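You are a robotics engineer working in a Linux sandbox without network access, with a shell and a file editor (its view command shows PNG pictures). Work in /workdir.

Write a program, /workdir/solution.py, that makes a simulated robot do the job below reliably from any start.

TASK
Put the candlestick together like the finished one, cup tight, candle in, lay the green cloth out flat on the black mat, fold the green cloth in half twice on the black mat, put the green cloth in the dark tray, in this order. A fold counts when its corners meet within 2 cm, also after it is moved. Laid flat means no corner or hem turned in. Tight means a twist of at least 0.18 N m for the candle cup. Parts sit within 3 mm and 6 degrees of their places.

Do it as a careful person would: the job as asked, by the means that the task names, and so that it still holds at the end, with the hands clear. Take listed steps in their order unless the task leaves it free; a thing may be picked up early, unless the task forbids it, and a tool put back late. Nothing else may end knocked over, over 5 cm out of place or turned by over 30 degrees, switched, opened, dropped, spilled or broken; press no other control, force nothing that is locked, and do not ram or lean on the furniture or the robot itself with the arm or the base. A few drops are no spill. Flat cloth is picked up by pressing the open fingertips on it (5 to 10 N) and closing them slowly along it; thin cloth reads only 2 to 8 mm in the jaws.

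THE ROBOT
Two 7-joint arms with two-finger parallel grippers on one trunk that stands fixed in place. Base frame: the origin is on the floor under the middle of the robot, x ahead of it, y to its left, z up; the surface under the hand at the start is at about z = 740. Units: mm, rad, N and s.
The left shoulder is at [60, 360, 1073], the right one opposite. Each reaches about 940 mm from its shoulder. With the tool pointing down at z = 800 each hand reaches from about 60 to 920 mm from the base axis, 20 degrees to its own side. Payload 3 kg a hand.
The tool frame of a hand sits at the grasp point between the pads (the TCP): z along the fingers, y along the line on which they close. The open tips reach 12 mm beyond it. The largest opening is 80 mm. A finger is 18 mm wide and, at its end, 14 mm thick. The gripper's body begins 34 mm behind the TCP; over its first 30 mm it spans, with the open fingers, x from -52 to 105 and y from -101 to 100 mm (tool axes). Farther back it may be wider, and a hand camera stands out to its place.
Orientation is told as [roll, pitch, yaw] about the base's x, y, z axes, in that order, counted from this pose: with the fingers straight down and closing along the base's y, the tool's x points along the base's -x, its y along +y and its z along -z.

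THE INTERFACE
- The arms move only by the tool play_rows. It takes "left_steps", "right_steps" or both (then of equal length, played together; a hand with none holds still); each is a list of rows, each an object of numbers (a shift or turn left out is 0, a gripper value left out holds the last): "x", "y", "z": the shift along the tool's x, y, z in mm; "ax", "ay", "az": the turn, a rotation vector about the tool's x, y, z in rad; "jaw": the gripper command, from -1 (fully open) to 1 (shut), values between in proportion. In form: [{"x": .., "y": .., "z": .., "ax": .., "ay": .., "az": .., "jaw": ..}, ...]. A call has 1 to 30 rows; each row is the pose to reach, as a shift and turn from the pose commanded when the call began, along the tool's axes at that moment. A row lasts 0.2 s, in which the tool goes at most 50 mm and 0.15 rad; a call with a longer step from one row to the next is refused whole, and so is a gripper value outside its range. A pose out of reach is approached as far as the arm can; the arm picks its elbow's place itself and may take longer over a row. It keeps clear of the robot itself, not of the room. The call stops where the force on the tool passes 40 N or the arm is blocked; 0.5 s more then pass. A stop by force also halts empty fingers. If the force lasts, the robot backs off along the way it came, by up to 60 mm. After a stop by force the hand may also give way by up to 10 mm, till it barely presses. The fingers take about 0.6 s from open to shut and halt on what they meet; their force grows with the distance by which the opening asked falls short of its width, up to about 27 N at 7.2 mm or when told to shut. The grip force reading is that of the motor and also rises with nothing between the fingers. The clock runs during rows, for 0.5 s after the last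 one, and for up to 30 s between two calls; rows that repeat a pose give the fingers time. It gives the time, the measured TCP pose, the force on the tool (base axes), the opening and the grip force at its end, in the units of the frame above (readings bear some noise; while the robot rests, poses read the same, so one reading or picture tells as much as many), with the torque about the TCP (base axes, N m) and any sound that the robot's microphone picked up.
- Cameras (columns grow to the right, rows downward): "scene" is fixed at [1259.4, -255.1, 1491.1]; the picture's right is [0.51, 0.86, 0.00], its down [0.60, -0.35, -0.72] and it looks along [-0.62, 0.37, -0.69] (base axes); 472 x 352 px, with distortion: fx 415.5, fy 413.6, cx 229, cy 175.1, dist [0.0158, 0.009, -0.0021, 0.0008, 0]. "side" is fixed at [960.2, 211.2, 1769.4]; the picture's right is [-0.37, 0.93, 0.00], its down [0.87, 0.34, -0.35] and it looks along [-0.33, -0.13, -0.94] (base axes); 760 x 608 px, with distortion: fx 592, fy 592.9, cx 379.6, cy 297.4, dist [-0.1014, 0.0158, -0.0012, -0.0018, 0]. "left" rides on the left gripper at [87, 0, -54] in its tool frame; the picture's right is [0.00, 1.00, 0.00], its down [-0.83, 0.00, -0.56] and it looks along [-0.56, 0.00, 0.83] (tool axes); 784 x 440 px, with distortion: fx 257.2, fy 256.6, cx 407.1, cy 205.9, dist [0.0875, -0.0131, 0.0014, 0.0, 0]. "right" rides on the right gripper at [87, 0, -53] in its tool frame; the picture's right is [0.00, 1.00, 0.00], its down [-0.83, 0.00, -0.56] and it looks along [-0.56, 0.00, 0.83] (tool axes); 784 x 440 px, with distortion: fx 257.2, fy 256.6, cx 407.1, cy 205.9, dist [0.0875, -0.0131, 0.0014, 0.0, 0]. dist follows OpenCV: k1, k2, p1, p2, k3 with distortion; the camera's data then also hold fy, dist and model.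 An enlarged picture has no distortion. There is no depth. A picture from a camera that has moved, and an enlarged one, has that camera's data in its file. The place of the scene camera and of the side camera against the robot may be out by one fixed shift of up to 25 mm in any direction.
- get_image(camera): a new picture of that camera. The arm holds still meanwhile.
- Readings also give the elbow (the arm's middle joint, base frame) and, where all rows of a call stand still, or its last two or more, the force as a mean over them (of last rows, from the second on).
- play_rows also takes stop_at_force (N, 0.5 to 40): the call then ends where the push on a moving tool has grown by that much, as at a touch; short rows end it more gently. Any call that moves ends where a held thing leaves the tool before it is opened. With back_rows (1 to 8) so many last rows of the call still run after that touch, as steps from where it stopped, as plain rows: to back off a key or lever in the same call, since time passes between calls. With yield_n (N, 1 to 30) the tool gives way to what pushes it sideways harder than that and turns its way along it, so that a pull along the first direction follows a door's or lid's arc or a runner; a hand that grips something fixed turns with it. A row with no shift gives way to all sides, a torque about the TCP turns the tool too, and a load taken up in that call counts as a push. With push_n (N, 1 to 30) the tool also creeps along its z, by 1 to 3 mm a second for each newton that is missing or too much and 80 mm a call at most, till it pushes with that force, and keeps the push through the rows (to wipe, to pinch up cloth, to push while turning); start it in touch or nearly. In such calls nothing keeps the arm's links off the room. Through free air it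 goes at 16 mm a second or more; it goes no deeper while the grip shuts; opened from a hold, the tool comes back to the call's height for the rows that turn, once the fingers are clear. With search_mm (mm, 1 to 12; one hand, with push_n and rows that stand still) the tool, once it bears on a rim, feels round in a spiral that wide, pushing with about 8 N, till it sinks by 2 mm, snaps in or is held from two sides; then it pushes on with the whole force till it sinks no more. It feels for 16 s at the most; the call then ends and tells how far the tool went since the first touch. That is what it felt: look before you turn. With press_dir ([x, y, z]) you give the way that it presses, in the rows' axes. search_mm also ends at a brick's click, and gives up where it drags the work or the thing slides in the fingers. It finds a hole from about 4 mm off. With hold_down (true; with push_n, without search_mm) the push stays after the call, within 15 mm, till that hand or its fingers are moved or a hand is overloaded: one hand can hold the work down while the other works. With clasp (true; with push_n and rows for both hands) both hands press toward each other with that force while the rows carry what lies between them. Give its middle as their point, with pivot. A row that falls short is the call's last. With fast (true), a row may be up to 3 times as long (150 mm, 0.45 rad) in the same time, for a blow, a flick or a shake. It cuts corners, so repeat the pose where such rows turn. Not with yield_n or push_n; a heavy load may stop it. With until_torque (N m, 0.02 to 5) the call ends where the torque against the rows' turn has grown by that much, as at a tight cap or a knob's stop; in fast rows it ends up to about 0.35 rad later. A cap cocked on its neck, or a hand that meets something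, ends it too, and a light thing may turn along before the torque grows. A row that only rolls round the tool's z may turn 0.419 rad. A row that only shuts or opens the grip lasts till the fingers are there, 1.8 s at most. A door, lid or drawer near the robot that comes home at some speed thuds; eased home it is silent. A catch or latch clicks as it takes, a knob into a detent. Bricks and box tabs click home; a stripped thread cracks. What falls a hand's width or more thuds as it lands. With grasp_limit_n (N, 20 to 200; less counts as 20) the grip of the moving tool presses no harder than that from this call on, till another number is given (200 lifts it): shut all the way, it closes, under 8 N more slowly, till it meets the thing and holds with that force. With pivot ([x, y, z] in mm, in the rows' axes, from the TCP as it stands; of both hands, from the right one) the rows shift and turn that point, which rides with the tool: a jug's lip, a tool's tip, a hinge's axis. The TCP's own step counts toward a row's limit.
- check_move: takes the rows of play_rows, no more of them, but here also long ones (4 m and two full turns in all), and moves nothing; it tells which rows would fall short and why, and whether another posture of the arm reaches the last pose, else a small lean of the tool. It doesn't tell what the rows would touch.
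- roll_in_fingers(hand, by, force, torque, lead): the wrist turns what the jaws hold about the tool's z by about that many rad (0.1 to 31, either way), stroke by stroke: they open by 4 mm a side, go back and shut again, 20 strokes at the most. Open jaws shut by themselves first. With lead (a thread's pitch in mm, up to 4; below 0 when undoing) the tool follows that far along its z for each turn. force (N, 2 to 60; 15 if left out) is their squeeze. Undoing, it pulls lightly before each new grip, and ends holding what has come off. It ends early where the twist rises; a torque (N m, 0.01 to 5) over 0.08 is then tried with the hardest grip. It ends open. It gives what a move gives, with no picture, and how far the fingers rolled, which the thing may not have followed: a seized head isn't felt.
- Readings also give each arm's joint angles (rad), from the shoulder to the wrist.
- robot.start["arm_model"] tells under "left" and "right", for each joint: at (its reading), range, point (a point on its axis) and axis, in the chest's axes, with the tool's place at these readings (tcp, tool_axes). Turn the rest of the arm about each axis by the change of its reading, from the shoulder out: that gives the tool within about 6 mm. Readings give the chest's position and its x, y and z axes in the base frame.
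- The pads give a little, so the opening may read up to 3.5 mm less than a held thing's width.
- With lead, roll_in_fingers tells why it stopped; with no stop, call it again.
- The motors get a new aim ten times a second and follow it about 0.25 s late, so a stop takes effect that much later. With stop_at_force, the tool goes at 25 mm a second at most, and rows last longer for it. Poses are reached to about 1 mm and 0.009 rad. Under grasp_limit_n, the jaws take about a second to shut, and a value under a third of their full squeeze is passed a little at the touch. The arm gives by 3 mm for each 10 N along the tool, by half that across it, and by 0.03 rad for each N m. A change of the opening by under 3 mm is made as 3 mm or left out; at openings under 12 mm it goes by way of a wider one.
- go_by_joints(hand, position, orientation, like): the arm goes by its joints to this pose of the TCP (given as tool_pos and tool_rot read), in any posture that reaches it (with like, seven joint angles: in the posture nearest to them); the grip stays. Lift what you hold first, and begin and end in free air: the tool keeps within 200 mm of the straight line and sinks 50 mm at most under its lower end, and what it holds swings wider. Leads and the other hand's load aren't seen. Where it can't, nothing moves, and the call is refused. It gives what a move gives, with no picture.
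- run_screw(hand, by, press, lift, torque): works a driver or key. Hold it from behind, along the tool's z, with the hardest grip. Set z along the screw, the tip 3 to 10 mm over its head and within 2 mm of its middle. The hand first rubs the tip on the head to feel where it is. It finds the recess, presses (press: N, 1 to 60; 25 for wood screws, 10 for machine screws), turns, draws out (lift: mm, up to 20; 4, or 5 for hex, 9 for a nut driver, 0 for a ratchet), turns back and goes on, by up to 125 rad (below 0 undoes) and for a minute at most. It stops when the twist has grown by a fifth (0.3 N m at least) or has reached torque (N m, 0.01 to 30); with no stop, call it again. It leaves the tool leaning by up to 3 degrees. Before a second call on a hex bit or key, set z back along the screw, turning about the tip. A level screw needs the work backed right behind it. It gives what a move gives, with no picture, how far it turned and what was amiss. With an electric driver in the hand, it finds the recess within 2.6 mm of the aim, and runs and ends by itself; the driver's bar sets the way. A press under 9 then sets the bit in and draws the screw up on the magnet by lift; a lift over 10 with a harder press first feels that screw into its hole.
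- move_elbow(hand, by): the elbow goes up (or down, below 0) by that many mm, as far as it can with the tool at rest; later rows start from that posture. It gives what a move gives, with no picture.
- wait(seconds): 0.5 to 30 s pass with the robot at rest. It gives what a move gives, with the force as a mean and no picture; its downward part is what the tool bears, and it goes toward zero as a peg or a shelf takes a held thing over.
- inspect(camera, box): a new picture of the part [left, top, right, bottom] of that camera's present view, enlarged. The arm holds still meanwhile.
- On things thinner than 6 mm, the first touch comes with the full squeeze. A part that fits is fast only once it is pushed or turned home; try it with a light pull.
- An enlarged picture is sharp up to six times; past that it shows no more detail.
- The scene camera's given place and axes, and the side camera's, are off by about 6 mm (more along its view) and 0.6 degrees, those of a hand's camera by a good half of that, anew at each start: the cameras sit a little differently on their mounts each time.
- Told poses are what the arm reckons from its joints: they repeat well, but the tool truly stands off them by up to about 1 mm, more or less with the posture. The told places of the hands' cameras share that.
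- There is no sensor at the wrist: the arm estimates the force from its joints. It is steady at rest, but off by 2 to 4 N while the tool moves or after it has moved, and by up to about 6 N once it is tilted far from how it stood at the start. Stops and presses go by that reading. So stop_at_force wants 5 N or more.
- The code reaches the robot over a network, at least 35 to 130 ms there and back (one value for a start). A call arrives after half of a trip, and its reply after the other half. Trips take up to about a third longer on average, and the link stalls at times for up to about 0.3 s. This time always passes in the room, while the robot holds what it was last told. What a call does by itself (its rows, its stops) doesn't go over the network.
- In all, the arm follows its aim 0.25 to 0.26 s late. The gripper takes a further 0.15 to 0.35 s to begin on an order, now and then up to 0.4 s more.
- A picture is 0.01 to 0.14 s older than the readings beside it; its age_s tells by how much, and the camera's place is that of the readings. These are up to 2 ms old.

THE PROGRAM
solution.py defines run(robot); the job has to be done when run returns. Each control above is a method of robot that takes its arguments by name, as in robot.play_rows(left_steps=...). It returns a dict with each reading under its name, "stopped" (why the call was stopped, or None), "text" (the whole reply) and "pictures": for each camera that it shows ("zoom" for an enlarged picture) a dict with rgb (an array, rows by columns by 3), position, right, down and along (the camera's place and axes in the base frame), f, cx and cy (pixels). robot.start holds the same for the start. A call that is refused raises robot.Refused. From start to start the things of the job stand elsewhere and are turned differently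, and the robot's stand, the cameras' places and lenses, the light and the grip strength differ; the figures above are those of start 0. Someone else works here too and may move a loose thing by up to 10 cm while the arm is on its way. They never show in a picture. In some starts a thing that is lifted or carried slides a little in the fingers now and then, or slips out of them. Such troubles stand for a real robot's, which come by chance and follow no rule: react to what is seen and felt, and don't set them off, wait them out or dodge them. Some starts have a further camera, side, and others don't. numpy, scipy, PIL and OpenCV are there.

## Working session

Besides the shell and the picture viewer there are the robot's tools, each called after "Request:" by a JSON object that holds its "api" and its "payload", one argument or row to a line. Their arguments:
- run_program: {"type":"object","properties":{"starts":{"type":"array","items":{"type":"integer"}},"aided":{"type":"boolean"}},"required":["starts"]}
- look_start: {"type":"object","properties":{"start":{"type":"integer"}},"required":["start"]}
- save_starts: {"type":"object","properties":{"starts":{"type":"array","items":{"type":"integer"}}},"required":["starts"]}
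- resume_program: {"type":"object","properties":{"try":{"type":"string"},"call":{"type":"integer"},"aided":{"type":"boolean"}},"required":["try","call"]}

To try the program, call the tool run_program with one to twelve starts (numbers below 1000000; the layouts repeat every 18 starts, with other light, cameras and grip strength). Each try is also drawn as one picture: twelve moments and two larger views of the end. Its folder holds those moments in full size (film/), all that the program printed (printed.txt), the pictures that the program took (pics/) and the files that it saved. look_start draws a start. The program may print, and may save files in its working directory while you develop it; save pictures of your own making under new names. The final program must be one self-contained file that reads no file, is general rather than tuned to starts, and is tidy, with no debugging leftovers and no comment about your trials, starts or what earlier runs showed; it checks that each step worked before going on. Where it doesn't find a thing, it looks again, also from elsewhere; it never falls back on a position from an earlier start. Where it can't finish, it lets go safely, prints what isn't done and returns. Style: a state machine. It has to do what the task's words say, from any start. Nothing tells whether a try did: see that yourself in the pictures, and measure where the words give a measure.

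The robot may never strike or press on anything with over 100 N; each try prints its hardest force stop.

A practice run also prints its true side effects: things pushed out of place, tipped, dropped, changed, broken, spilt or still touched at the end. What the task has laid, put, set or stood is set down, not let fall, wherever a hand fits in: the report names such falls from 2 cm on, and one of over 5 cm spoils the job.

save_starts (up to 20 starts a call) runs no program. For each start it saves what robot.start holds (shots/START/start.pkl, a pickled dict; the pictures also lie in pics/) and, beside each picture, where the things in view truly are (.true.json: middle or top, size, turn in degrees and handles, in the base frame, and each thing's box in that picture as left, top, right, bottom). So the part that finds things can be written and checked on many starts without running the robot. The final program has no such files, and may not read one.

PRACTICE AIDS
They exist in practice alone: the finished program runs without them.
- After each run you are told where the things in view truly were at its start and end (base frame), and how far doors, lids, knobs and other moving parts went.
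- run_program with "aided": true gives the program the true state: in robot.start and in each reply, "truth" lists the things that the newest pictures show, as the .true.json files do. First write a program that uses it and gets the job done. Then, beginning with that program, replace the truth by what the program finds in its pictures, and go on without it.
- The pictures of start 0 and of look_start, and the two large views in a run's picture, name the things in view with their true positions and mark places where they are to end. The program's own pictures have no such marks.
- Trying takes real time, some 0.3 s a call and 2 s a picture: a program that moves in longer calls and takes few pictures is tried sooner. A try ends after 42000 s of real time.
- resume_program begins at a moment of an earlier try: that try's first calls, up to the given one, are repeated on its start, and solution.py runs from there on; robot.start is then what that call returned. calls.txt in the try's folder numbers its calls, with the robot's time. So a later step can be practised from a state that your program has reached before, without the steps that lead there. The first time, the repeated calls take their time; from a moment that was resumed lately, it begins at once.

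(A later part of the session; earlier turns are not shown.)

```bash
cd /workdir; cat src/60_candlestick.py
```

```text
# ---------------------------------------------------------------------------------------------------------------
# The candlestick
# ---------------------------------------------------------------------------------------------------------------

@dataclass
class Grasp:
    pose: Pose
    opening: float
    width: float  # that the fingers should find
    righting: np.ndarray = dataclasses.field(default_factory=lambda: np.zeros(2))  # the lean it can take off a part
    merit: float = 0.0
    room: float = 0.0


class CandlestickWork:
    """Stands the foot clear of the mat and builds on it, all with the right hand."""

    SEAT = {BALL: 28.0, STEM: 54.0, COLLAR: 104.0, PAN: 120.0, CUP: 131.0, CANDLE: 146.0}  # over the table
    LOOK = 215.0  # the TCP's height over the table when it locates a part
    PALM = 31.0  # the rod may reach this far into the hand
    THREAD = 24.0  # the cup turns at least this far before it is down
    PRESS = 20.0  # on the cup, so that the foot does not turn along
    TWIST = 0.3

    def __init__(self, bench):
        self.bench, self.arms = bench, bench.arms
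        self.stances = {}  # of the foot and the loose parts
        self.stack = []  # what is on the foot
        self.held = None
        self.load = np.zeros((0, 3))  # the held part's rings, in the tool frame
        self.width = 0.0
        self.screwed = 0.0

    @property
    def hand(self):
        return self.arms.aim["right"]

    def holds(self):
        return abs(self.arms.width("right") - self.width) < 3.0

    def check_hold(self):
        if self.held and not self.holds():
            raise Setback("the " + self.held.name + " slipped out of the fingers")

    def move(self, *poses, **options):
        stopped = self.arms.move("right", *poses, **options)
        self.check_hold()
        if stopped:
            raise Setback("the right hand was stopped")

    # Where the parts are -----------------------------------------------------------------------------------------

    def shape(self, part):
        """The foot's outline takes in the brass that is on it."""
        steps = list(part.profile)
        for upper in [upper for upper in self.stack if part is FOOT and upper.colour is brass]:
            raised = [(self.SEAT[upper] + height, radius) for height, radius in upper.profile]
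            steps += [step for step in raised if step[0] >= steps[-1][0] and step != steps[-1]]
        return dataclasses.replace(part, profile=tuple(steps))

    def note(self, part, place, lean=(0.0, 0.0)):
        """Keep a part's stance, and the room that it takes up."""
        stance = self.stances[part] = Stance(self.shape(part), self.bench.spot(place), lean)
        if stance.tilt:
            top = stance.points[..., 2].max() - self.bench.table_z
            heights = np.linspace(0.2, 0.8, math.ceil(part.height / 15.0)) * part.height
            self.bench.standing[part.name] = [(stance.on_axis(height)[:2], part.radius + 2.0, top) for height in heights]
            return
        profile = stance.part.profile
        cylinders = [(max(low[1], high[1]), high[0]) for low, high in zip(profile, profile[1:])]
        if part is FOOT:
            cylinders += [(ROD_RADIUS, ROD_TOP)] + [(CANDLE.radius, self.SEAT[CANDLE] + WICK_TOP)] * (CANDLE in self.stack)
        if part is CANDLE:
            cylinders.append((2.0, WICK_TOP))
        self.bench.standing[part.name] = [(stance.place, radius, top) for radius, top in cylinders
                                          if not any(wider >= radius and taller > top for wider, taller in cylinders)]

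    def forget(self, part):
        self.stances.pop(part, None)
        self.bench.standing.pop(part.name, None)

    def find(self):
        """Look for the foot and the loose parts, also from other places if need be."""
        wanted = {self.shape(part): part for part in PARTS if part not in self.stack}
        for shift in ((0.0, 0.0), (0.0, 130.0), (-30.0, -60.0)):
            found = find_parts(self.bench.look_beside_mat(shift), list(wanted), self.bench.table_z)
            for shape, stance in found.items():
                self.note(wanted[shape], stance.place, stance.lean)
            if len(found) == len(wanted):
                return
        raise Setback("not to be seen: " + ", ".join(shape.name for shape in wanted if shape not in found))

    def sight(self, part, reach, any_way_up=False):
        """Locate a part in an enlarged picture from where the hand is.  Tells how far off it was."""
        stance = self.stances[part]
        margin = (reach + 5.0) * box_corners((-1, 1), (-1, 1), (0,))
        view = self.arms.zoom("right", stance.points.reshape(-1, 1, 3) + margin)
        fit, seen = (locate_any_way_up([view], stance.part, stance.spot, reach) if any_way_up
                     else locate([view], stance, reach))
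        if fit < 0.45:
            raise Setback("the " + part.name + " is not where it was")
        self.note(part, seen.place, seen.lean)
        return norm(seen.place - stance.place)

    def sight_from_above(self, part, pose):
        for _ in range(3):
            before = self.stances[part].place
            self.travel(pose)
            if self.sight(part, 14.0, True) < 5.0:
                return
            pose = pose.moved(at(self.stances[part].place - before, 0.0))
        raise Setback("the " + part.name + " does not stay in its place")

    def true_up_camera(self):
        """Seen from opposite sides the foot must be in one place: that tells the camera's error at this range."""
        views = []
        here = Pose(self.stances[FOOT].spot + self.LOOK * UP, self.hand.yaw)
        turned = [here.turned(turn) for turn in (-math.pi, math.pi, -2.5, 2.5)]
        for pose in (here, max(turned, key=lambda pose: yaw_allowed("right", pose))):
            self.sight_from_above(FOOT, pose)
            views.append((self.stances[FOOT].place, self.arms.pose("right").axes))
        (first, first_axes), (second, second_axes) = views
        error = np.linalg.solve((first_axes - second_axes)[:2, :2], first - second)
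        if norm(error) < 3.0:
            shift = at(second_axes[:2, :2] @ error, 0.0)
            self.arms.camera_error["right"][:3] -= self.arms.lens("right").told_axes.T @ shift
            self.note(FOOT, second - shift[:2])

    # Choosing a grasp --------------------------------------------------------------------------------------------

    def leaning_poses(self, point, ahead, tilts, opening, deepest):
        """Poses at a point that lean one way, the jaws closing level, raised by no more than deepest to be clear."""
        ground = self.bench.spot(point)[2]
        low = heading("right", point) + YAW_RANGE["right"][0]
        for flip, tilt in itertools.product((0.0, math.pi), tilts):
            pose = Pose(point - at(4.0 * tilt * way(ahead), 0.0), low + (ahead + flip - low) % (2 * math.pi), tilt * way(ahead))
            pose = pose.at_height(max(point[2], self.bench.resting(pose, opening, ground, 1.2).point[2]))
            tips = hand_points(pose, opening, slice(2))[:, 2].min()
            if tips < point[2] - deepest and yaw_allowed("right", pose) and reach_left("right", pose) >= 0.0:
                yield pose

    def standing_grasps(self, stance):
        """From straight above if the arm reaches that far, else leaning outward as little as may be."""
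        part, out = stance.part, heading("right", stance.place)
        point = stance.on_axis(part.grip)
        poses = [Pose(point, out + turn) for turn in np.arange(*YAW_RANGE["right"], 0.17)]
        if reach_left("right", poses[0]) < 6.0:
            poses = [pose for turn in (0.0, -0.2, 0.2, -0.45, 0.45)
                     for pose in self.leaning_poses(point, out + turn, np.arange(0.1, 0.82, 0.05), 40.0, 9.0)]
        return [Grasp(pose, part.width + spare, part.width, merit=0.2 * spare + 6.0 * min(pose.axes[2, 0], 0.0)
                      - (0.5 * norm(pose.lean) or 0.8 * abs(pose.yaw - self.hand.yaw)))
                for pose in poses for spare in (20.0, 12.0)]

    def fallen_grasps(self, stance):
        """Best across the axis and leaning toward the bottom, for then the hand can right the part by leaning back."""
        part, bottom = stance.part, angle_of(stance.lean)
        height, width = part.waist
        if stance.tilt > 3.0:
            ways = [(angle, height, width, 0.0, True) for angle in np.arange(0.0, 6.2, 0.39)]
        else:
            ways = [(bottom + back + skew, height, width, skew, not skew and (part.reversible or not back))
                    for back in (0.0, math.pi) for skew in (0.0, -0.45, 0.45)]
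            ways += [(bottom + side, part.height / 2, part.height, 0.2, False)
                     for side in (-ON_SIDE, ON_SIDE) if part.height < 60.0]
        grasps = []
        for ahead, height, width, skew, rights in ways:
            opening = min(width + 16.0 + 25.0 * abs(skew), 80.0)
            for pose in self.leaning_poses(stance.on_axis(height), ahead, np.arange(0.0, 0.85, 0.1), opening, 3.0):
                turn = self.righting(stance, pose, way(ahead), opening) if rights else 0.0
                grasps.append(Grasp(pose, opening, width, turn * way(ahead), 9.0 * turn - 6.0 * abs(skew) - norm(pose.lean)))
        return grasps

    def righting(self, stance, pose, ahead, opening):
        """How much of a quarter turn the hand can give a part and still set it down; nought if too little."""
        load = (stance.points - pose.point) @ pose.axes
        for turn in np.arange(ON_SIDE, ON_SIDE - 0.19, -0.06):
            after = Pose(np.zeros(3), pose.yaw, pose.lean - turn * ahead)
            if self.bench.resting(after, opening, after.place(load)[..., 2].min(), 1.0).point[2] <= 0.0:
                return turn
        return 0.0

    def grasps(self, stance, ignore=()):
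        """The grasps of a part, best first: with room all round."""
        grasps = self.fallen_grasps(stance) if stance.tilt else self.standing_grasps(stance)
        for grasp in grasps:
            grasp.room = self.bench.room_for("right", grasp.pose, grasp.opening, (stance.part.name, *ignore))
            grasp.merit += (min(grasp.room, 14.0) - 30.0 * (grasp.room < 4.0)
                            + 0.3 * min(reach_left("right", grasp.pose), 10.0))
        if not grasps:
            raise Setback("the " + stance.part.name + " is out of reach")
        return sorted(grasps, key=lambda grasp: -grasp.merit)

    # Moving the parts --------------------------------------------------------------------------------------------

    def travel(self, goal, opening=None):
        """Up, across and down to a pose, no higher than is needed to keep the hand and its load clear of things."""
        bench, start = self.bench, self.hand
        width = max(self.arms.width("right"), opening or 0.0)
        load = self.load.reshape(-1, 3)[::2]
        count = math.ceil(max(norm((goal.point - start.point)[:2]) / 25.0, start.angle_to(goal) / 0.25)) + 1
        level = max(start.point[2], goal.point[2])
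        for z in [*np.arange(level, bench.table_z + bench.CRUISE, 25.0), max(level, bench.table_z + bench.CRUISE)]:
            across = [start.blend(goal, share).at_height(z) for share in np.linspace(0.0, 1.0, count + 1)]
            if all(bench.room(np.r_[hand_points(pose, width), forearm_points("right", pose), pose.place(load)]) >= 12.0
                   for pose in across):
                break
        step = 32.0 if self.held else 40.0
        path = [start.at_height(z), goal.at_height(z), goal]
        if abs(goal.yaw - start.yaw) > 0.6 and norm(path[1].point - path[0].point) < 8.0:
            self.move(path.pop(0), step=step, width=opening)
            self.arms.roll("right", goal.yaw - self.hand.yaw)
        moves = [pose for before, pose in zip([self.hand] + path, path)
                 if norm(pose.point - before.point) + pose.angle_to(before) > 1e-3]
        if moves:
            self.move(*moves, step=step, width=opening)

    def choose_grasp(self, part):
        for grasp in self.grasps(self.stances[part])[:12]:
            above = grasp.pose.moved(UP * 60.0)
            if grasp.room >= 2.0 and (not self.stances[part].tilt or self.arms.can_follow({"right": [above, grasp.pose]})):
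                return grasp
        raise Setback("there is no room to grasp the " + part.name)

    def look_pose(self, part, grasp):
        """From where the camera sees a part well, on the way to a grasp."""
        pose, table_z = grasp.pose, self.bench.table_z
        upright = Pose(at(pose.point, table_z + self.LOOK), pose.yaw)
        if reach_left("right", upright) > 6.0:
            return upright
        if pose.axes[2, 0] < 0:
            return pose.at_height(table_z + self.bench.CRUISE).moved(at(-250.0 * pose.lean, 0.0))
        return upright.moved(at((reach_left("right", upright) - 15.0) * way(heading("right", pose.point)), 0.0))

    def pick(self, part):
        """Look at the part from above and once more from close by, then take it."""
        arms = self.arms
        before, grasp = self.stances[part], self.choose_grasp(part)
        arms.jaws(grasp.opening, "right")
        self.sight_from_above(part, self.look_pose(part, grasp))
        stance = self.stances[part]
        if stance.tilt or before.tilt or norm(stance.place - before.place) > 3.0:
            grasp = self.choose_grasp(part)
        else:
            grasp.pose = grasp.pose.moved(stance.spot - before.spot)
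        top = stance.points[..., 2].max() if stance.tilt else stance.spot[2] + {FOOT: ROD_TOP, CANDLE: WICK_TOP}.get(part, part.height)
        self.travel(grasp.pose.at_height(self.hand.point[2]), grasp.opening)
        self.move(grasp.pose.at_height(top + TIP + 12.0))
        if self.sight(part, 8.0) > 4.5:
            raise Setback("the " + part.name + " was moved")
        arms.move("right", grasp.pose, step=5.0, stop_at_force=9.0)
        if self.hand.point[2] > grasp.pose.point[2] + 2.5:
            raise Setback("the fingers came down on something")
        if not grasp.pose.lean.any() and not stance.tilt:
            arms.centre("right", np.zeros(3), stance.place)
        arms.jaws(0.0, "right", grasp_limit_n=200.0)
        self.width = arms.width("right")
        if abs(self.width - grasp.width) > 4.0:
            self.let_go(grasp.opening)
            raise Setback("the fingers missed the " + part.name)
        pose = arms.pose("right")
        gripped = stance.on_axis(part.waist[0] if stance.tilt else part.grip)
        self.held, self.load = part, (stance.points - pose.point) @ pose.axes
        self.load[..., 1] -= pose.axes[:, 1] @ (gripped - pose.point)
        self.forget(part)
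        self.move(self.hand.moved(UP * 12.0), step=12.0)
        return grasp

    def over(self, place, height, pose=None):
        """The pose, turned like a given one or the present one, that has the held part at a height over a place."""
        low, high = heading("right", place) + np.array(YAW_RANGE["right"])
        pose = pose or self.hand.swung(np.clip(self.hand.yaw, low - 0.05, high + 0.05) - self.hand.yaw)
        points = self.load @ pose.axes.T
        return pose.to(self.bench.spot(place) + height * UP - at(points.mean((0, 1)), points[..., 2].min()))

    def let_go(self, opening):
        self.arms.jaws(opening, "right")
        self.held, self.load = None, np.zeros((0, 3))
        self.arms.move("right", self.hand.moved(UP * 30.0), step=15.0)
        self.move(self.hand.at_height(max(self.hand.point[2] + 20.0, self.bench.table_z + self.LOOK)))

    def lean_of_load(self, pose):
        """The held part's lean, were the hand in this pose."""
        bottom = unit(pose.axes @ (self.load[0] - self.load[-1]).mean(0))
        bottom *= -1.0 if self.held.reversible and bottom[2] > 0.7 else 1.0
        tilt = math.acos(np.clip(-bottom[2], -1.0, 1.0))
        nearest = min((0.0, *self.held.falls), key=lambda rest: abs(rest - tilt) - 0.2 * (rest == 0.0))
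        return nearest * way(angle_of(bottom))

    def set_down(self, righting=(0.0, 0.0), suits=lambda place: True, wish=None, enough=45.0):
        """Put the held part down where it can be grasped well, having turned it toward upright as told."""
        part, bench, arms = self.held, self.bench, self.arms
        shoulder = SHOULDER["right"][:2]
        turned = Pose(self.hand.point, self.hand.yaw, self.hand.lean - righting)
        fallen = norm(righting) or self.lean_of_load(turned).any()
        wish = shoulder + (640.0 if fallen else 700.0) * unit(self.hand.point[:2] - shoulder) if wish is None else wish
        opening = min(self.width + 18.0, 80.0)

        def will_do(pose, place):
            if bench.room_for("right", pose, opening) < 10.0 or reach_left("right", pose) < 5.0:
                return False
            if fallen and not (yaw_allowed("right", pose) and arms.can_follow({"right": [pose.moved(UP * 60.0), pose]})):
                return False
            stance = Stance(part, bench.spot(place), self.lean_of_load(pose))
            grasp = self.grasps(stance)[0]
            return grasp.room >= 10.0 and (not stance.tilt or grasp.righting.any())

        radius = max(part.radius, part.height / 2) + 15.0 if fallen else part.radius
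        places = [place for place in bench.free_places(radius, wish, enough)
                  if 480.0 < norm(place - shoulder) < 775.0 and suits(place)]
        turns = [turned.swung(angle) for angle in sorted(np.arange(-4.8, 4.9, 0.6), key=abs)] if fallen else [None]
        options = ((place, pose) for place in places[:600:6] for pose in turns if will_do(self.over(place, 0.0, pose), place))
        place, pose = next(options, (None, None))
        if place is None:
            raise Setback("there is no free place for the " + part.name)
        self.travel(self.over(place, 14.0, pose))
        arms.move("right", self.over(place, 4.0), step=5.0, stop_at_force=9.0)
        arms.move("right", self.over(place, -1.5), step=1.5, stop_at_force=6.0)
        self.note(part, arms.pose("right").place(self.load).mean((0, 1)), self.lean_of_load(self.hand))
        self.let_go(opening)
        if fallen:
            self.find()

    def take(self, part):
        """Get a part upright into the upright hand: fetch it nearer, right it and move what is in the way first."""
        for _ in range(7):
            stance, chosen = self.stances[part], part
            others = [other for other in self.stances if other not in (part, FOOT)]
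            if others and self.grasps(stance)[0].room < 4.0:
                chosen = max(others, key=lambda other: self.grasps(stance, (other.name,))[0].room)
            grasp = self.pick(chosen)
            if chosen is part and not grasp.pose.lean.any() and not self.lean_of_load(self.hand).any():
                return
            self.set_down(grasp.righting, lambda place: chosen is part or norm(place - stance.place) > 130.0)
        raise Setback("the " + part.name + " could not be taken upright")

    def put_back(self):
        """After a setback: what the hand still holds is put on the table."""
        if self.held and self.holds():
            self.bench.rise("right")
            self.set_down()
        self.held, self.load = None, np.zeros((0, 3))
        self.arms.jaws(min(self.arms.width("right") + 16.0, 80.0), "right")
        self.bench.rise("right")

    # Building ----------------------------------------------------------------------------------------------------

    def stand_foot(self):
        """Carry the foot to where the finished candlestick is not in the way of the work on the mat."""
        bench = self.bench

        def suits(place):
            return (bench.mat.outside(place) > 230.0 and place[1] < bench.mat.centre[1]
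                    and all(bench.room_for("right", Pose(at(place, bench.table_z + 140.0), yaw), 50.0, (FOOT.name,)) >= 15.0
                            for yaw in np.arange(0.0, 6.2, 0.7)))

        self.take(FOOT)
        self.set_down(suits=suits, wish=bench.mat.centre + [-150.0, -480.0], enough=20.0)
        self.true_up_camera()

    def bottom(self):
        """How high the held part's bottom is over the foot's."""
        return self.arms.pose("right").place(self.load[0].mean(0))[2] - self.stances[FOOT].spot[2]

    def lower(self, entry, end, deep):
        """Lower the held part onto the rod or into the cup, feeling for the way in where it stays on the rim."""
        arms = self.arms
        self.sight_from_above(FOOT, self.over(self.stances[FOOT].place, max(self.LOOK - self.held.grip, entry + 20.0)))
        place = self.stances[FOOT].place
        self.move(self.over(place, entry + 10.0), step=30.0)
        arms.centre("right", self.load[0].mean(0), place)
        if self.sight(FOOT, 6.0) > 3.5:
            raise Setback("the foot was moved")
        self.note(FOOT, place)
        for feeling in ({}, {}, {"search_mm": 5.0}, {"search_mm": 5.0}):
            arms.move("right", self.hand.moved(UP * (end - self.bottom())), step=4.0, stop_at_force=7.0)
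            self.check_hold()
            if self.bottom() < deep:
                return
            arms.play({"right": [self.hand] * 2}, push_n=7.0, **feeling)
        raise Setback("the " + self.held.name + " did not go in")

    def finish(self, part):
        self.stack.append(part)
        self.note(FOOT, self.stances[FOOT].place)
        self.let_go(min(part.width + 18.0, 80.0))

    def thread(self, part):
        """Slide a part down the rod as far as the hand can follow it."""
        self.take(part)
        end = max(self.SEAT[part] - 2.0, ROD_TOP - self.PALM - part.grip)
        self.lower(ROD_TOP, end, min(end + 12.0, ROD_TOP - 11.0))
        self.finish(part)

    def yaw_range(self):
        return heading("right", self.stances[FOOT].place) + np.array(YAW_RANGE["right"])

    def set_on_cup(self):
        """Set the cup on the rod's thread and give it a first turn."""
        self.take(CUP)
        self.travel(Pose(self.stances[FOOT].spot + self.LOOK * UP, self.yaw_range()[1]))
        self.lower(ROD_TOP, self.SEAT[CUP] - 2.0, ROD_TOP - 3.5)
        self.screwed = 0.0
        self.turn_cup()
        self.stack.append(CUP)
        self.held, self.load = None, np.zeros((0, 3))

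    def grip_cup(self):
        """Take the cup anew, with the wrist wound back."""
        arms, stance, high = self.arms, self.stances[FOOT], self.yaw_range()[1]
        height = UP * (self.SEAT[CUP] + 1.5 + CUP.grip)
        arms.jaws(CUP.width + 20.0, "right")
        if norm(self.hand.point - stance.spot - height) > 15.0:
            self.sight_from_above(FOOT, Pose(stance.spot + self.LOOK * UP, high))
        else:
            arms.roll("right", high - self.hand.yaw)
            self.sight(FOOT, 8.0)
        self.move(Pose(self.stances[FOOT].spot + height, high), step=15.0)
        arms.jaws(0.0, "right")
        if abs(arms.width("right") - CUP.width) > 4.0:
            raise Setback("the fingers missed the cup")

    def turn_cup(self):
        """One stroke under pressure.  Tells whether the twist stopped it right away."""
        arms, low = self.arms, self.yaw_range()[0]
        arms.play({"right": [self.hand] * 4}, push_n=self.PRESS)
        before = self.hand.yaw
        stopped = arms.roll("right", low - before, 0.3, push_n=self.PRESS, until_torque=self.TWIST)
        self.screwed += before - self.hand.yaw
        return bool(stopped) and before - self.hand.yaw < 0.8

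    def tighten_cup(self):
        """Turn the cup down till the twist stops the hand twice running."""
        stops = 0
        for _ in range(24):
            sunk = self.stances[FOOT].spot[2] + self.SEAT[CUP] + CUP.grip - self.hand.point[2]
            if abs(self.arms.width("right") - CUP.width) > 4.0 or self.hand.yaw < self.yaw_range()[0] + 1.0 or sunk > 5.0:
                self.grip_cup()
            stops = stops + 1 if self.turn_cup() else 0
            if stops >= 2 and self.screwed > self.THREAD or stops >= 5:
                self.let_go(CUP.width + 18.0)
                return
        raise Setback("the cup does not get tight")

    def put_in_candle(self):
        self.take(CANDLE)
        self.lower(self.SEAT[CUP] + CUP.height, self.SEAT[CANDLE] - 2.0, self.SEAT[CANDLE] + 10.0)
        self.arms.play({"right": [self.hand] * 6}, push_n=15.0)
        self.finish(CANDLE)
```

```bash
cd /workdir; cat src/40_parts.py src/50_bench.py
```

```text
# ---------------------------------------------------------------------------------------------------------------
# Seeing the candlestick's parts
# ---------------------------------------------------------------------------------------------------------------

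def ramp(values, low, high):
    return np.clip((values - low) / (high - low), 0.0, 1.0)


def brass(view):
    """From 0 to 1: yellower than the table, or a highlight."""
    green_share, blue_share, brightness = view.tint
    return np.maximum(ramp(blue_share, 0.86, 0.6), ramp(green_share, 1.04, 1.09) * ramp(brightness, 1.3, 1.55))


def wax(view):
    green_share, blue_share, _ = view.tint
    return ramp(green_share, 0.8, 0.45) * ramp(blue_share, 0.65, 0.82)


@functools.lru_cache(maxsize=40)
def blurred(colour, view, pixels):
    return cv2.GaussianBlur(colour(view), (0, 0), pixels)


@dataclass(frozen=True)
class Part:
    """A turned part."""
    name: str
    profile: tuple  # (height, radius) from the bottom up
    grip: float  # the TCP's height over the part's bottom
    width: float  # between the fingers
    falls: tuple = ()  # the tilts at which it may come to rest after a fall
    waist: tuple = ()  # the grip and the width when it has fallen
    colour: object = brass

    @property
    def height(self):
        return self.profile[-1][0]

    @property
    def radius(self):
        return max(radius for _, radius in self.profile)

    @property
    def reversible(self):
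        return self.profile[0][1] == self.profile[-1][1]


ON_SIDE, UPSIDE_DOWN = math.pi / 2, math.pi
FOOT = Part("foot", ((0, 46), (5, 46), (12, 36), (24, 12), (28, 12)), 122.0, 6.0)
BALL = Part("ball", ((0, 9), (3, 13.5), (8, 17), (13, 18), (18, 17), (23, 13.5), (26, 9)), 17.0, 35.0,
            (ON_SIDE - 0.15,), (13.0, 35.0))
STEM = Part("stem", ((0, 12), (4, 12), (8, 8), (42, 8), (46, 12), (50, 12)), 47.0, 23.5, (ON_SIDE,), (26.0, 16.0))
COLLAR = Part("collar", ((0, 9), (3, 14.5), (13, 14.5), (16, 9)), 15.0, 28.5, (ON_SIDE,), (8.0, 28.5))
PAN = Part("drip pan", ((0, 10.5), (5, 14), (10.5, 27), (17, 27)), 16.0, 52.5, (UPSIDE_DOWN,), (11.5, 52.5))
CUP = Part("cup", ((0, 8), (3, 8), (11.5, 14), (29, 13.2), (36.3, 15.5)), 28.0, 29.0,
           (ON_SIDE - 0.06, UPSIDE_DOWN), (22.0, 28.0))
CANDLE = Part("candle", ((0, 10.5), (90, 10.5), (94, 5)), 80.0, 21.0, (ON_SIDE,), (68.0, 21.0), wax)
PARTS = (FOOT, BALL, STEM, COLLAR, PAN, CUP, CANDLE)
ROD_RADIUS, ROD_TOP, WICK_TOP = 3.0, 141.0, 100.0


def rings(profile, count):
    circle = np.array([way(angle) for angle in np.linspace(0, 2 * math.pi, count, endpoint=False)])
    return np.array([at(radius * circle, float(height)) for height, radius in profile])


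class Stance:
    """How a part rests: the spot under its middle, and its lean, a level vector toward which its bottom points."""

    def __init__(self, part, spot, lean=(0.0, 0.0)):
        self.part, self.spot, self.lean = part, np.array(spot, float), np.array(lean, float)
        self.place, self.tilt = self.spot[:2], norm(self.lean)
        self.turn = lean_turn(self.lean)
        shape = rings(part.profile, 24) @ self.turn.T
        self.base = self.spot - at(self.turn[:2, 2] * part.height / 2, shape[..., 2].min())
        self.points = self.base + shape

    def on_axis(self, height):
        return self.base + height * self.turn[:, 2]

    def swung(self, angle):
        return Stance(self.part, self.spot, self.tilt * way(angle_of(self.lean) + angle))


def silhouette(view, stance):
    """Points on the outline of a part as a camera sees it, counted from its spot, and which way is out at each."""
    profile = stance.part.profile
    points = rings(profile, 72)
    outward = at(rings([(0, 1)], 72)[0], 0.0)
    closed_profile = np.array([(profile[0][0], 0.0), *profile, (profile[-1][0], 0.0)], float)
    rise, spread = np.diff(closed_profile, axis=0).T
    normals = rise[:, None, None] * outward - spread[:, None, None] * UP
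    eye = (view.position - stance.base) @ stance.turn
    facing = (normals * (eye - points[[0, *range(len(points))]])).sum(-1)
    round_about = np.cross(UP, outward)
    marks = [(points[i, k], round_about[k], unit(normals[i, k]) + unit(normals[i + 1, k]))
             for i, k in zip(*np.nonzero(facing[:-1] * facing[1:] < 0))
             if k % max(1, round(25.0 / profile[i][1])) == 0]
    for i, k in zip(*np.nonzero((facing * np.roll(facing, -1, 1))[1:-1] < 0)):
        low, high = points[i, k], points[i + 1, k]
        marks += [(low + share * (high - low), high - low, normals[i + 1, k])
                  for share in np.arange(1.0, norm(high - low), 3.0) / norm(high - low)]
    edge, tangents, hints = map(np.array, zip(*marks))
    out = np.cross(tangents, eye - edge)
    out *= (np.sign((out * hints).sum(1)) / np.linalg.norm(out, axis=1))[:, None]
    edge, out, points = stance.base + edge @ stance.turn.T, out @ stance.turn.T, stance.base + points @ stance.turn.T
    mask = np.zeros(view.rgb.shape[:2], np.uint8)
    for pair in zip(points, points[1:]):
        view.paint(mask, np.concatenate(pair))
    clear = max(1.0, 2.0 * norm(eye) / view.focal[0])
    outer = view.sample((edge + clear * out)[None], mask)[0] < 0.5
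    return edge[outer] - stance.spot, out[outer]


def agreement(view, colour, outline, spots, blur):
    """For each of these spots: how well the picture's colour edges follow the outline, up to 1; None if unseen."""
    offsets, out = outline
    shown = view.sees(spots.mean(0) + offsets, 4)
    if shown.sum() < max(8, 0.5 * len(shown)):
        return None
    pixel = norm(view.position - spots[0]) / view.focal[0]
    gap = max(blur, 1.3 * pixel)
    smooth = blurred(colour, view, round(0.5 * gap / pixel, 1))
    points = spots[:, None] + offsets[shown]
    return (view.sample(points - gap * out[shown], smooth) - view.sample(points + gap * out[shown], smooth)).mean(1)


def locate(views, stance, reach):
    """How well a part fits the pictures (up to 1) and where, looked for up to reach from where it is guessed."""
    lattice = at(np.array(list(itertools.product(range(-4, 5), repeat=2)), float), 0.0)
    outlines = [(view, silhouette(view, stance)) for view in views if view.sees(stance.spot + 5.0 * UP)]
    spot, step = stance.spot, reach / 4
    while step > 0.06:
        spots = spot + step * lattice
        scores = [agreement(view, stance.part.colour, outline, spots, max(step, 0.8)) for view, outline in outlines]
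        scores = [score for score in scores if score is not None]
        if not scores:
            return 0.0, stance
        mean = np.mean(scores, 0)
        spot, step = spots[np.argmax(mean)], step / 3
    return float(mean.max()), Stance(stance.part, spot, stance.lean)


def best_fit(views, stances, reach):
    return max((locate(views, stance, reach) for stance in stances), key=lambda fitted: fitted[0])


def locate_any_way_up(views, part, spot, reach):
    """Like locate, for a part that may have fallen over."""
    leans = [tilt * way(angle) for tilt in (0.0, *part.falls)
             for angle in ((0.0,) if tilt in (0.0, UPSIDE_DOWN) else np.linspace(0, 2 * math.pi, 21, endpoint=False))]
    fit, stance = best_fit(views, [Stance(part, spot, lean) for lean in leans], reach)
    for step in (0.1, 0.04):
        angles = (0.0,) if stance.tilt in (0.0, UPSIDE_DOWN) else (-step, 0.0, step, math.pi)
        fit, stance = best_fit(views, [stance.swung(angle) for angle in angles], 2.0)
    return fit, stance


def find_parts(views, parts, table_z):
    """The stances of these parts within the right hand's reach; those not seen are left out."""
    grid = Grid((500, -750), (1050, 450), 2.0)
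    points = at(grid.xy, table_z + 9.0)
    shown = np.array([view.sees(points) for view in views])
    near = np.linalg.norm(grid.xy - SHOULDER["right"][:2], axis=-1) < 940.0
    found = {}

    def share_out(fits, enough):
        scores = np.array([[fit for fit, _ in row] for row in fits], ndmin=2)
        for i, k in zip(*linear_sum_assignment(scores, maximize=True)):
            fit, stance = fits[i][k]
            if fit > enough:
                found[stance.part] = stance

    for colour in (brass, wax):
        votes = np.array([view.sample(points, closed(colour(view) > 0.6, 2)) for view in views]) * shown
        solid = ndimage.binary_fill_holes((votes.sum(0) > np.maximum(0.7 * shown.sum(0), 1.5)) & near)
        depth = ndimage.gaussian_filter(ndimage.distance_transform_edt(solid), 1.0)
        peaks = (depth == ndimage.maximum_filter(depth, 11)) & (depth > 2.0)
        spots = at(grid.xy[peaks][np.argsort(-depth[peaks])[:14]], table_z)
        wanted = [part for part in parts if part.colour is colour]
        share_out([[locate(views, Stance(part, spot), 6.0) for spot in spots] for part in wanted], 0.58)
        for stance in found.values():
            solid &= np.linalg.norm(grid.xy - stance.place, axis=-1) > stance.part.radius + 2.0
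        spots = [at(grid.xy[patch].mean(0), table_z) for patch in patches(opened(solid, 2))[:6]]
        share_out([[locate_any_way_up(views, part, spot, 6.0) for spot in spots]
                   for part in wanted if part not in found], 0.42)
    return found
# ---------------------------------------------------------------------------------------------------------------
# Keeping clear of things
# ---------------------------------------------------------------------------------------------------------------

def hand_points(pose, opening, solids=slice(None)):
    return pose.place(np.concatenate(hand_skin(4 * math.ceil(opening / 4))[solids]))


def forearm_points(hand, pose):
    """The underside of the wrist and of the forearm, with the elbow up."""
    wrist = wrist_of(hand, pose)
    span = min(norm(wrist - SHOULDER[hand]), ARM_SPAN)
    line = unit(wrist - SHOULDER[hand])
    along = (UPPER_ARM ** 2 - FOREARM ** 2 + span ** 2) / (2 * span)
    elbow = SHOULDER[hand] + along * line + math.sqrt(max(UPPER_ARM ** 2 - along ** 2, 0)) * unit(UP - line[2] * line)
    spine = np.r_[np.linspace(pose.point - WRIST_BACK * pose.axes[:, 2], wrist, 5), np.linspace(wrist, elbow, 16)]
    aside = at(left_of(unit(line[:2])), 0.0)
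    rib = np.array([math.cos(a) * aside - math.sin(a) * UP for a in np.linspace(0, math.pi, 9)])
    return (spine[:, None] + 62.0 * rib).reshape(-1, 3)


def gap_between_hands(poses, opening):
    left, right = (hand_points(poses[hand], opening)[::2] for hand in HANDS)
    return min(float(KDTree(left).query(right, distance_upper_bound=60.0)[0].min()), 60.0)


class Bench:
    """What is known of the table, and how the hands get about above it."""

    CRUISE = 320.0  # over the table: above all that stands within reach

    def __init__(self, robot):
        self.arms = Arms(robot)
        self.table_z = TABLE_GUESS
        self.mat = self.tray = None
        self.grid = Grid((400, -750), (1150, 850), 5.0)
        self.top = np.ones(self.grid.shape, bool)  # where the table is
        self.padded = []  # the heights of the things that are not to be moved, with ever wider margins
        self.standing = {}  # the job's things, each as upright cylinders: (place, radius, height)

    @property
    def mat_z(self):
        return self.table_z + MAT_THICKNESS

    def spot(self, place):
        """The point of the table top, or of the mat, at a place."""
        return at(place, self.mat_z if self.mat.outside(place) < 0 else self.table_z)

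    def room(self, points, ignore=()):
        """The least distance from these points to the things on the table, up to 30 mm."""
        height = points[:, 2] - self.table_z
        least = 30.0
        for margin, heights in self.padded:
            if np.any(height < self.grid.lookup(heights, points, -99.0)):
                least = margin - 5.0
                break
        for name, cylinders in self.standing.items():
            for place, radius, top in () if name in ignore else cylinders:
                aside, above = np.linalg.norm(points[:, :2] - place, axis=1) - radius, height - top
                distance = np.hypot(np.maximum(aside, 0), np.maximum(above, 0)) + np.minimum(np.maximum(aside, above), 0)
                least = min(least, float(distance.min()))
        return least

    def note_heights(self, heights):
        self.padded = [(margin, np.where(tall > 0, tall + margin, -99.0)) for margin in (0.0, 5.0, 10.0, 20.0, 30.0)
                       for tall in [cv2.dilate(heights, disc(margin / self.grid.cell))]]

    def room_for(self, hand, pose, opening, ignore=()):
        return self.room(np.r_[hand_points(pose, opening), forearm_points(hand, pose)], ignore)

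    def free_places(self, radius, wish, enough, ignore=()):
        """Places on the bare table for a round thing, best first: with enough room round it, and near a wish."""
        bare = self.top & (self.padded[0][1] < 0) & (self.mat.outside(self.grid.xy) > 0)
        room = (ndimage.distance_transform_edt(bare) - 0.5) * self.grid.cell
        for name, cylinders in self.standing.items():
            for place, wide, _ in () if name in ignore else cylinders:
                room = np.minimum(room, np.linalg.norm(self.grid.xy - place, axis=-1) - wide)
        places, room = self.grid.xy[room > radius + 4.0], room[room > radius + 4.0] - radius
        return places[np.argsort(0.05 * np.linalg.norm(places - wish, axis=1) - np.minimum(room, enough))]

    def resting(self, pose, opening, z, hover=0.0):
        """The pose raised or lowered till the fingertips hover over a plane, the rest of the hand clear of it."""
        tips = hand_points(pose, opening, slice(2))[:, 2].min() - z - hover
        body = hand_points(pose, opening, slice(2, None))[:, 2].min() - z - 6.0
        return pose.moved(-UP * min(tips, body))

    def aloft(self, hand, point, yaw):
        pose = within_reach(hand, at(point, self.table_z + self.CRUISE), yaw, most=1.0)
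        if pose is None:
            raise Setback("a place is out of reach")
        return pose

    def rise(self, *hands):
        """Straight up to cruising height."""
        low = [hand for hand in hands if self.arms.aim[hand].point[2] < self.table_z + self.CRUISE - 15.0]
        paths = {}
        for hand in low:
            here = self.arms.aim[hand]
            top = here.at_height(self.table_z + self.CRUISE)
            back = max(0.0, 10.0 - reach_left(hand, top)) * 1.3
            paths[hand] = [here.blend(top, 0.4).moved(at(-0.2 * back * way(heading(hand, top.point)), 0.0)),
                           top.moved(at(-back * way(heading(hand, top.point)), 0.0))]
        if paths:
            self.arms.follow(paths, step=44.0)

    def parking(self, hand, yaw=None):
        side = 310.0 if hand == "left" else -390.0
        middle = 90.0 if self.mat is None else self.mat.centre[1]
        return Pose((530.0, middle + side, self.table_z + self.CRUISE), self.arms.aim[hand].yaw if yaw is None else yaw)

    def park(self, *hands):
        self.rise(*hands)
        away = [hand for hand in hands if norm(self.arms.aim[hand].point - self.parking(hand).point) > 20.0]
        paths = {}
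        for hand in away:
            spot = self.parking(hand)
            low, high = heading(hand, spot.point) + np.array(YAW_RANGE[hand])
            paths[hand] = [self.parking(hand, np.clip(spot.yaw, low, high))]
        if paths:
            self.arms.follow(paths, step=44.0)

    def cruise(self, hand, pose, **options):
        """Up, and across to a pose at cruising height; wide turns are made on the spot, where they go faster."""
        self.rise(hand)
        here = self.arms.aim[hand]
        turn = pose.yaw - here.yaw
        on_the_way = max(norm(pose.point - here.point) / 44.0 * Arms.TURN_PER_ROW - norm(pose.lean - here.lean), 0.3)
        first = here.turned(turn - math.copysign(on_the_way, turn))
        path = [first, pose] if abs(turn) > on_the_way + 0.5 and yaw_allowed(hand, first) else [pose]
        if self.arms.move(hand, *path, step=44.0, **options):
            raise Setback("the " + hand + " hand was stopped on its way")

    def overhead(self, hand, point, height=400.0):
        """The pose from which the hand's camera looks straight down on a point."""
        for lean in np.arange(0.4, 0.75, 0.05):
            pose = Pose(np.zeros(3), math.pi if hand == "right" else -math.pi, (lean, 0.0))
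            pose = pose.to(at(point, self.table_z + height) - pose.place([87.0, 0.0, -54.0]))
            if reach_left(hand, pose) > 8.0:
                return pose
        return self.overhead(hand, point - 20.0 * way(heading(hand, point)), height)

    def looks_from(self, hand, poses):
        self.park(*(other for other in HANDS if other != hand))
        views = []
        for pose in poses:
            self.cruise(hand, pose, width=80.0)
            views.append(self.arms.look(hand))
        return views

    def look_beside_mat(self, shift=0.0):
        """Views from all round of the table on the right of the mat."""
        middle = self.mat.centre + shift
        poses = [self.aloft("right", middle + offset, yaw) for offset, yaw in
                 (((-10, -150), -1.2), ((-130, -130), 0.0), ((-130, -360), 0.0), ((-90, -650), 1.4))]
        return self.looks_from("right", poses + [self.overhead("right", middle + [30, -310], 385.0)])

    def find_mat(self):
        views = [self.arms.look(hand) for hand in HANDS]
        for hand, yaw in itertools.product(HANDS, (0.0, -0.9, 0.9)):
            self.mat = find_mat(views, self.table_z)
            if self.mat:
                return views
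            views += self.looks_from(hand, [self.parking(hand, yaw)])
        raise Setback("the black mat is not to be seen")

    def touch_mat(self, views):
        """Feel the table's height, on a part of the mat that is in plain view."""
        arms, grid = self.arms, self.grid
        bare = seen_as(lambda view: black(view) & ~cloth_pixels(view), views, grid, self.mat_z)
        room = grid.cell * ndimage.distance_transform_edt(bare & (self.mat.outside(grid.xy) < 0))
        merit = np.minimum(room, 40.0) - 0.02 * np.linalg.norm(grid.xy - self.mat.place([-140.0, -40.0]), axis=-1)
        spot = grid.xy[np.unravel_index(np.argmax(merit), grid.shape)]
        touching = Pose(at(spot, self.mat_z + TIP), -1.1)
        self.cruise("right", self.aloft("right", spot, touching.yaw), width=0.0)
        arms.move("right", touching.moved(UP * 25.0))
        stopped = arms.move("right", touching.moved(-UP * 20.0), step=3.0, stop_at_force=8.0)
        felt = arms.pose("right").point[2] - TIP - MAT_THICKNESS
        self.rise("right")
        if not stopped:
            raise Setback("the table was not felt")
        self.table_z = felt

    def survey(self):
        """Find the mat, the tray and all that stands about, and how the cameras sit.  Gives the parts' stances."""
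        self.rise(*HANDS)
        views = self.find_mat()
        middle = self.mat.centre
        views += self.looks_from("left", [self.overhead("left", middle + [-15, 40]),
                                          self.aloft("left", middle + [-150, 300], 0.0)])
        self.park("left")
        self.touch_mat(views)
        beside = self.look_beside_mat()
        views += beside + self.looks_from("right", [self.overhead("right", middle + [-15, -20]),
                                                    self.aloft("right", middle + [-20, -170], 1.57)])
        self.mat, self.arms.camera_error = fit_mat_and_cameras(views, self.mat, self.table_z)
        self.tray = find_tray(views, self.table_z)
        if self.tray is None:
            raise Setback("the dark tray is not to be seen")
        self.top, heights = map_table(views, self.mat, self.grid, self.table_z)
        parts = find_parts(beside, PARTS, self.table_z)
        for part, stance in parts.items():
            heights[np.linalg.norm(self.grid.xy - stance.place, axis=-1) < part.radius + 16.0] = 0.0
        outside = self.tray.outside(self.grid.xy)
        heights[outside < 15.0] = 0.0
        heights[(outside < 2.5) & (outside > -7.5)] = TRAY_RIM
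        self.note_heights(np.where(heights > 180.0, 280.0, heights))
        return parts
```

```bash
cd /workdir; cat tools/fake3.py /tmp/t5.py dev/stick1.py dev/lib.py tools/build.py
```

```text
# stand-in with parts that can lie any way up, and slips
exec(open('/workdir/tools/fake2.py').read())
class Fake3(Fake2):
    def __init__(s,k,move=None,drops=None,seed=0):
        super().__init__(k,move); s.R={p:np.eye(3) for p in PARTS}; s.drops=dict(drops or {}); s.rng=np.random.default_rng(seed)
    def pts(s,p,n=24): return s.at[p]+rings(p.profile,n)@s.R[p].T
    def on_stick(s,p): return p is not FOOT and norm(s.at[p][:2]-s.at[FOOT][:2])<4
    def settle(s,p,lean=None,shift=0):
        if lean is None:
            b=-s.R[p][:,2]
            if p.reversible and b[2]>0: b=-b
            t=math.acos(np.clip(-b[2],-1,1)); r=min((0.,*p.falls),key=lambda r:abs(r-t)-(0.4 if p is PAN and r==0 else 0)); lean=r*way(angle_of(b))
            if p is not PAN and abs(r-t)>0.2: print('   dropped askew',p.name,t)
        if s.on_stick(p): s.at[p][2]=s.support(p); s.R[p]=np.eye(3); return
        st=Stance(p,at(s.pts(p).mean((0,1))[:2]+shift,740.),lean); s.at[p]=st.base; s.R[p]=st.turn
    def play_rows(s,**k):
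        rows=k.get('right_steps'); s.r=dict(s.r); stop=None
        if rows and 'left_steps' not in k:
            P0=s.P['right']; prev=P0
            for i,r in enumerate(rows):
                P=Pose.from_axes(P0.place([r[a] for a in 'xyz']),P0.axes@Rotation.from_rotvec([r[a] for a in('ax','ay','az')]).as_matrix(),prev.yaw)
                if 'until_torque' in k:
                    s.rolled+=prev.yaw-P.yaw
                    if s.rolled>25.3: stop='torque'
                prev=P; low=754-P.point[2] if P.point[1]>s.dy-90 and not P.lean.any() else 740-hand_points(P,s.r['right_width'])[:,2].min()
                if s.hold:
                    s.at[s.hold]=P.place(s.off); s.R[s.hold]=P.axes@s.rel; low=max(low,s.support(s.hold)-s.pts(s.hold)[...,2].min())
                    if s.hold in s.drops and P.point[2]>850:
                        s.settle(s.hold,s.drops.pop(s.hold)*way(s.rng.uniform(0,6.3)),s.rng.uniform(-12,12,2)); s.hold=None; stop='left the tool'; low=0; s.r['right_width']=0
                if low>0.01:
                    if 'stop_at_force' not in k and low>1: print('   RAM',low)
                    d=P0.axes.T@(UP*low); r=dict(r,**{a:r[a]+d[j] for j,a in enumerate('xyz')}); stop='force'
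                    if s.hold: s.at[s.hold][2]+=low
                s.check(P)
                if stop: k['right_steps']=rows[:i]+[r]; break
            if 'jaw' in rows[-1]:
                w=40*(1-rows[-1]['jaw'])
                if w<1 and not s.hold:
                    for p in PARTS:
                        prof=p.profile+(((28,3),(141,3)) if p is FOOT else ())
                        hs=np.arange(0,prof[-1][0]+.1,1.); L=(s.at[p]+rings(list(zip(hs,np.interp(hs,*zip(*prof)))),36).reshape(-1,3)@s.R[p].T-P.point)@P.axes
                        L=L[(np.abs(L[:,0])<9)&(L[:,2]<12)&(L[:,2]>-8)&(np.abs(L[:,1])<s.r['right_width']/2+1)]
                        if len(L)>5: s.hold=p; s.gripw=np.ptp(L[:,1]); s.off=P.axes.T@(s.at[p]-P.point); s.rel=P.axes.T@s.R[p]
                elif s.hold and w>s.gripw+3: s.settle(s.hold); s.hold=None
        s.held=s.gripw if s.hold and rows else 0
        r=Fake.play_rows(s,**k); r['stopped']=stop; r['right_torque']=[0,0,0]; r['right_ft_force']=[0,0,0]; return r
    def check(s,P):
        pts=np.r_[hand_points(P,s.r['right_width']),forearm_points('right',P)]
        s.worst['table']=min(s.worst.get('table',99),np.r_[hand_points(P,40,slice(2,None)),forearm_points('right',P)][:,2].min()-740)
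        if s.hold: pts=np.r_[pts,s.pts(s.hold,12).reshape(-1,3)]
        for i,(x,y,z,c) in enumerate(s.boxes):
            lo,hi=np.array([x,y,z]).T; d=np.linalg.norm(np.maximum(np.maximum(lo-pts,pts-hi),0),axis=1).min(); s.worst['box%d'%i]=min(d,s.worst.get('box%d'%i,99))
        for p,b in s.at.items():
            if p is s.hold or norm(s.pts(p).mean((0,1))[:2]-P.point[:2])<8+25*(s.R[p][2,2]<.9): continue
            L=(pts-b)@s.R[p]
            for R,H in ([(p.radius,p.height)] if p is not FOOT else [(46,8),(30,20),(3,141)]):
                d=np.hypot(np.maximum(np.linalg.norm(L[:,:2],axis=1)-R,0),np.maximum(np.maximum(L[:,2]-H,-L[:,2]),0)).min(); s.worst[p.name]=min(d,s.worst.get(p.name,99))
    def render(s,h,box=None):
        keep=s.at; s.at={}; c=super().render(h,box); s.at=keep; v=View(c,h); im=c['rgb']
        items=[(np.concatenate(q),(170,40,38) if p is CANDLE else (200,160,30)) for p in PARTS for R in [s.pts(p,40)] for q in zip(R,R[1:])]
        for pts,col in sorted(items,key=lambda i:-norm(i[0].mean(0)-v.position)):
            loc=(pts-v.position)@v.axes; px=loc[loc[:,2]>15]
            if len(px)>2: px=px[:,:2]/px[:,2:]*v.focal+v.middle; cv2.fillConvexPoly(im,cv2.convexHull(np.round(np.clip(px,-2e4,2e4)*16).astype(np.int32)),col,cv2.LINE_AA,4)
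        return c
exec(open('/workdir/tools/fake3.py').read())
for d in 'lib stick1'.split(): exec(open(f'/workdir/dev/{d}.py').read())
import time
L0=locate,locate_any_way_up
for k in map(int,sys.argv[1:]):
    if os.path.exists('log.txt'): os.remove('log.txt')
    rng=np.random.default_rng(k); drops={} if k<18 else {p:rng.choice(p.falls) for p in rng.choice(np.array(PARTS[1:],object),2,replace=False)}
    print({p.name:round(t,1) for p,t in drops.items()},end=' ')
    locate,locate_any_way_up=L0; r=Fake3(k%18,drops=drops,seed=k); t=time.process_time()
    spy=Spy(r); b=Bench(spy); w=CandlestickWork(b); watch_stick(spy,w); begin(spy,b,w); ok=do(w,all_steps(w)); os.rename('log.txt',f'log{k}.txt')
    print(k,ok,'sim',round(r.t),'calls',r.n,'cpu',round(time.process_time()-t),'site',r.at[FOOT][:2],[round(b[2]-740) for b in r.at.values()],{a:round(b) for a,b in r.worst.items() if b<12},flush=True)
NAMES={'foot':'candlestick foot','ball':'brass ball','stem':'brass stem','collar':'brass collar','drip pan':'drip pan','cup':'candle cup','candle':'red candle'}
def watch_stick(spy,w):
    global locate,locate_any_way_up
    def wrapfit(inner):
        def spied(views,*a):
            r=inner(views,*a); w.last=r; return r
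        return spied
    locate=wrapfit(locate); locate_any_way_up=wrapfit(locate_any_way_up)
    sight=w.sight
    def s2(part,reach,*a):
        g=w.stances[part].place
        try: return sight(part,reach,*a)
        finally:
            f,st=w.last; b=st.place; t=spy.truth.get(NAMES[part.name],{})
            log('SIGHT',spy.n,part.name,len(w.stack),f'z{w.hand.point[2]:.0f} yaw{w.hand.yaw:.2f} fit {f:.2f} at {b[0]:.2f} {b[1]:.2f} moved {b[0]-g[0]:.2f} {b[1]-g[1]:.2f} lean {st.tilt:.2f} {angle_of(st.lean):.2f} truth',t.get('centre'),t.get('tilt'),t.get('yaw'))
    w.sight=s2
    for n in ('pick','set_down','lower','true_up_camera','find','turn_cup'):
        def g(*a,n=n,f=getattr(w,n),**k):
            log('>',n,getattr(a[0],'name','') if a else ''); r=f(*a,**k)
            log('<',n,f't={spy.clock}',(r.pose.point,round(r.pose.yaw,2),r.pose.lean,r.opening,'room',round(r.room,1),'right',round(norm(r.righting),2),'w',w.width) if n=='pick' else '',
                round(w.bottom(),1) if n=='lower' else '',(r,round(w.screwed,2),round(w.hand.point[2],1)) if n=='turn_cup' else '',
                ' '.join(f"{p.name}{s.place}"+(f'L{s.tilt:.2f},{angle_of(s.lean):.2f}' if s.tilt else '') for p,s in w.stances.items()) if n=='find' else ''); return r
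        setattr(w,n,g)
def begin(spy,b,w):
    for p,st in b.survey().items(): w.note(p,st.place,st.lean)
    log('mat',b.mat,{h:np.r_[e[:3],e[3:]*1000] for h,e in b.arms.camera_error.items()}); log('table',b.table_z,b.tray,'t',spy.clock)
def do(w,steps,most=6):
    fails=0; lost=False
    while steps and fails<most:
        try:
            if lost: w.put_back(); w.find(); lost=False
            steps[0](); steps.pop(0)
        except Setback as e:
            fails+=1; log('SETBACK',e); print('SETBACK',e); lost=True
    return not steps
def all_steps(w): return [w.stand_foot]+[lambda p=p:w.thread(p) for p in (BALL,STEM,COLLAR,PAN)]+[w.set_on_cup,w.tighten_cup,w.put_in_candle]
def side_look(b,w):
    p=w.stances[FOOT].place; b.cruise('right',Pose(at(p+[30,200],1060),-1.45),width=80); b.arms.zoom('right',at(p,740)+rings([(0,60),(260,30)],8)); b.arms.look('right')
import time as _time, sys as _sys, traceback as _tb
STARTS=[[546.9, 179.5, 1081.0], [503.3, 237.9, 984.0], [531.1, 264.3, 994.3], [599.8, 357.1, 1027.2], [628.7, 208.8, 1005.8], [649.5, 241.4, 1083.2], [544.0, 266.3, 1034.1], [646.2, 227.4, 1089.8], [591.4, 168.0, 984.3], [476.9, 203.0, 1015.7], [470.5, 206.8, 1028.1], [578.8, 224.2, 1091.5], [488.5, 215.4, 990.8], [652.1, 199.1, 1008.7], [555.9, 170.2, 1036.3], [479.8, 198.8, 1085.2], [625.7, 274.0, 1054.8], [611.1, 245.1, 990.0]]
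def which(robot): return int(np.argmin(np.linalg.norm(np.array(STARTS)-robot.start['left_tool_pos'],axis=1)))
np.set_printoptions(suppress=True,precision=1,linewidth=200)
_T0=_time.time()
def log(*a):
    with open('log.txt','a') as f: print(*a,file=f)
class Spy:
    def __init__(s,robot):
        s.r=robot; s.start=robot.start; s.Refused=robot.Refused; s.n=0; s.truth={}; s.clock=0; s.note(robot.start)
    def note(s,r):
        if r.get('truth'): s.truth={t['name']:t for t in r['truth']}
    def __getattr__(s,name):
        f=getattr(s.r,name)
        def g(**k):
            s.n+=1; r=f(**k); s.note(r); s.clock=r.get('clock',s.clock)
            opts={a:b for a,b in k.items() if not a.endswith('_steps')}
            line=f'  #{s.n} {name} {opts} t={s.clock} rt={_time.time()-_T0:.0f}'
            for h in HANDS:
                if h+'_steps' in k and h+'_tool_pos' in r: line+=f" |{h[0]} n{len(k[h+'_steps'])} {r[h+'_tool_pos']} {r[h+'_tool_rot']} F{r[h+'_ft_force']} T{r[h+'_torque']} w{r[h+'_width']} g{r[h+'_gripper_force']}"
            extra=[l for l in r['text'].split('\n') if l and not l.startswith(('clock','left_','right_','chest','left joints','right joints'))]
            if name not in('get_image','inspect') and extra: line+=' >> '+' / '.join(extra)[:400]
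            log(line); return r
        return g
def resumed(robot):
    spy=Spy(robot)
    if not all(h in robot.start.get('pictures',{}) for h in HANDS):
        pics={h:spy.get_image(camera=h)['pictures'][h] for h in HANDS}
        spy.start=dict(robot.start,pictures=pics)
    return spy
import sys,glob
parts=sorted(glob.glob('/workdir/src/*.py'))+[f'/workdir/dev/{a}.py' for a in sys.argv[1:]]
s=''.join(open(p).read().rstrip('\n')+'\n\n\n' for p in parts).rstrip('\n')+'\n'
compile(s,'solution.py','exec')
open('/workdir/solution.py','w').write(s); print(len(s.split('\n')),'lines')
```

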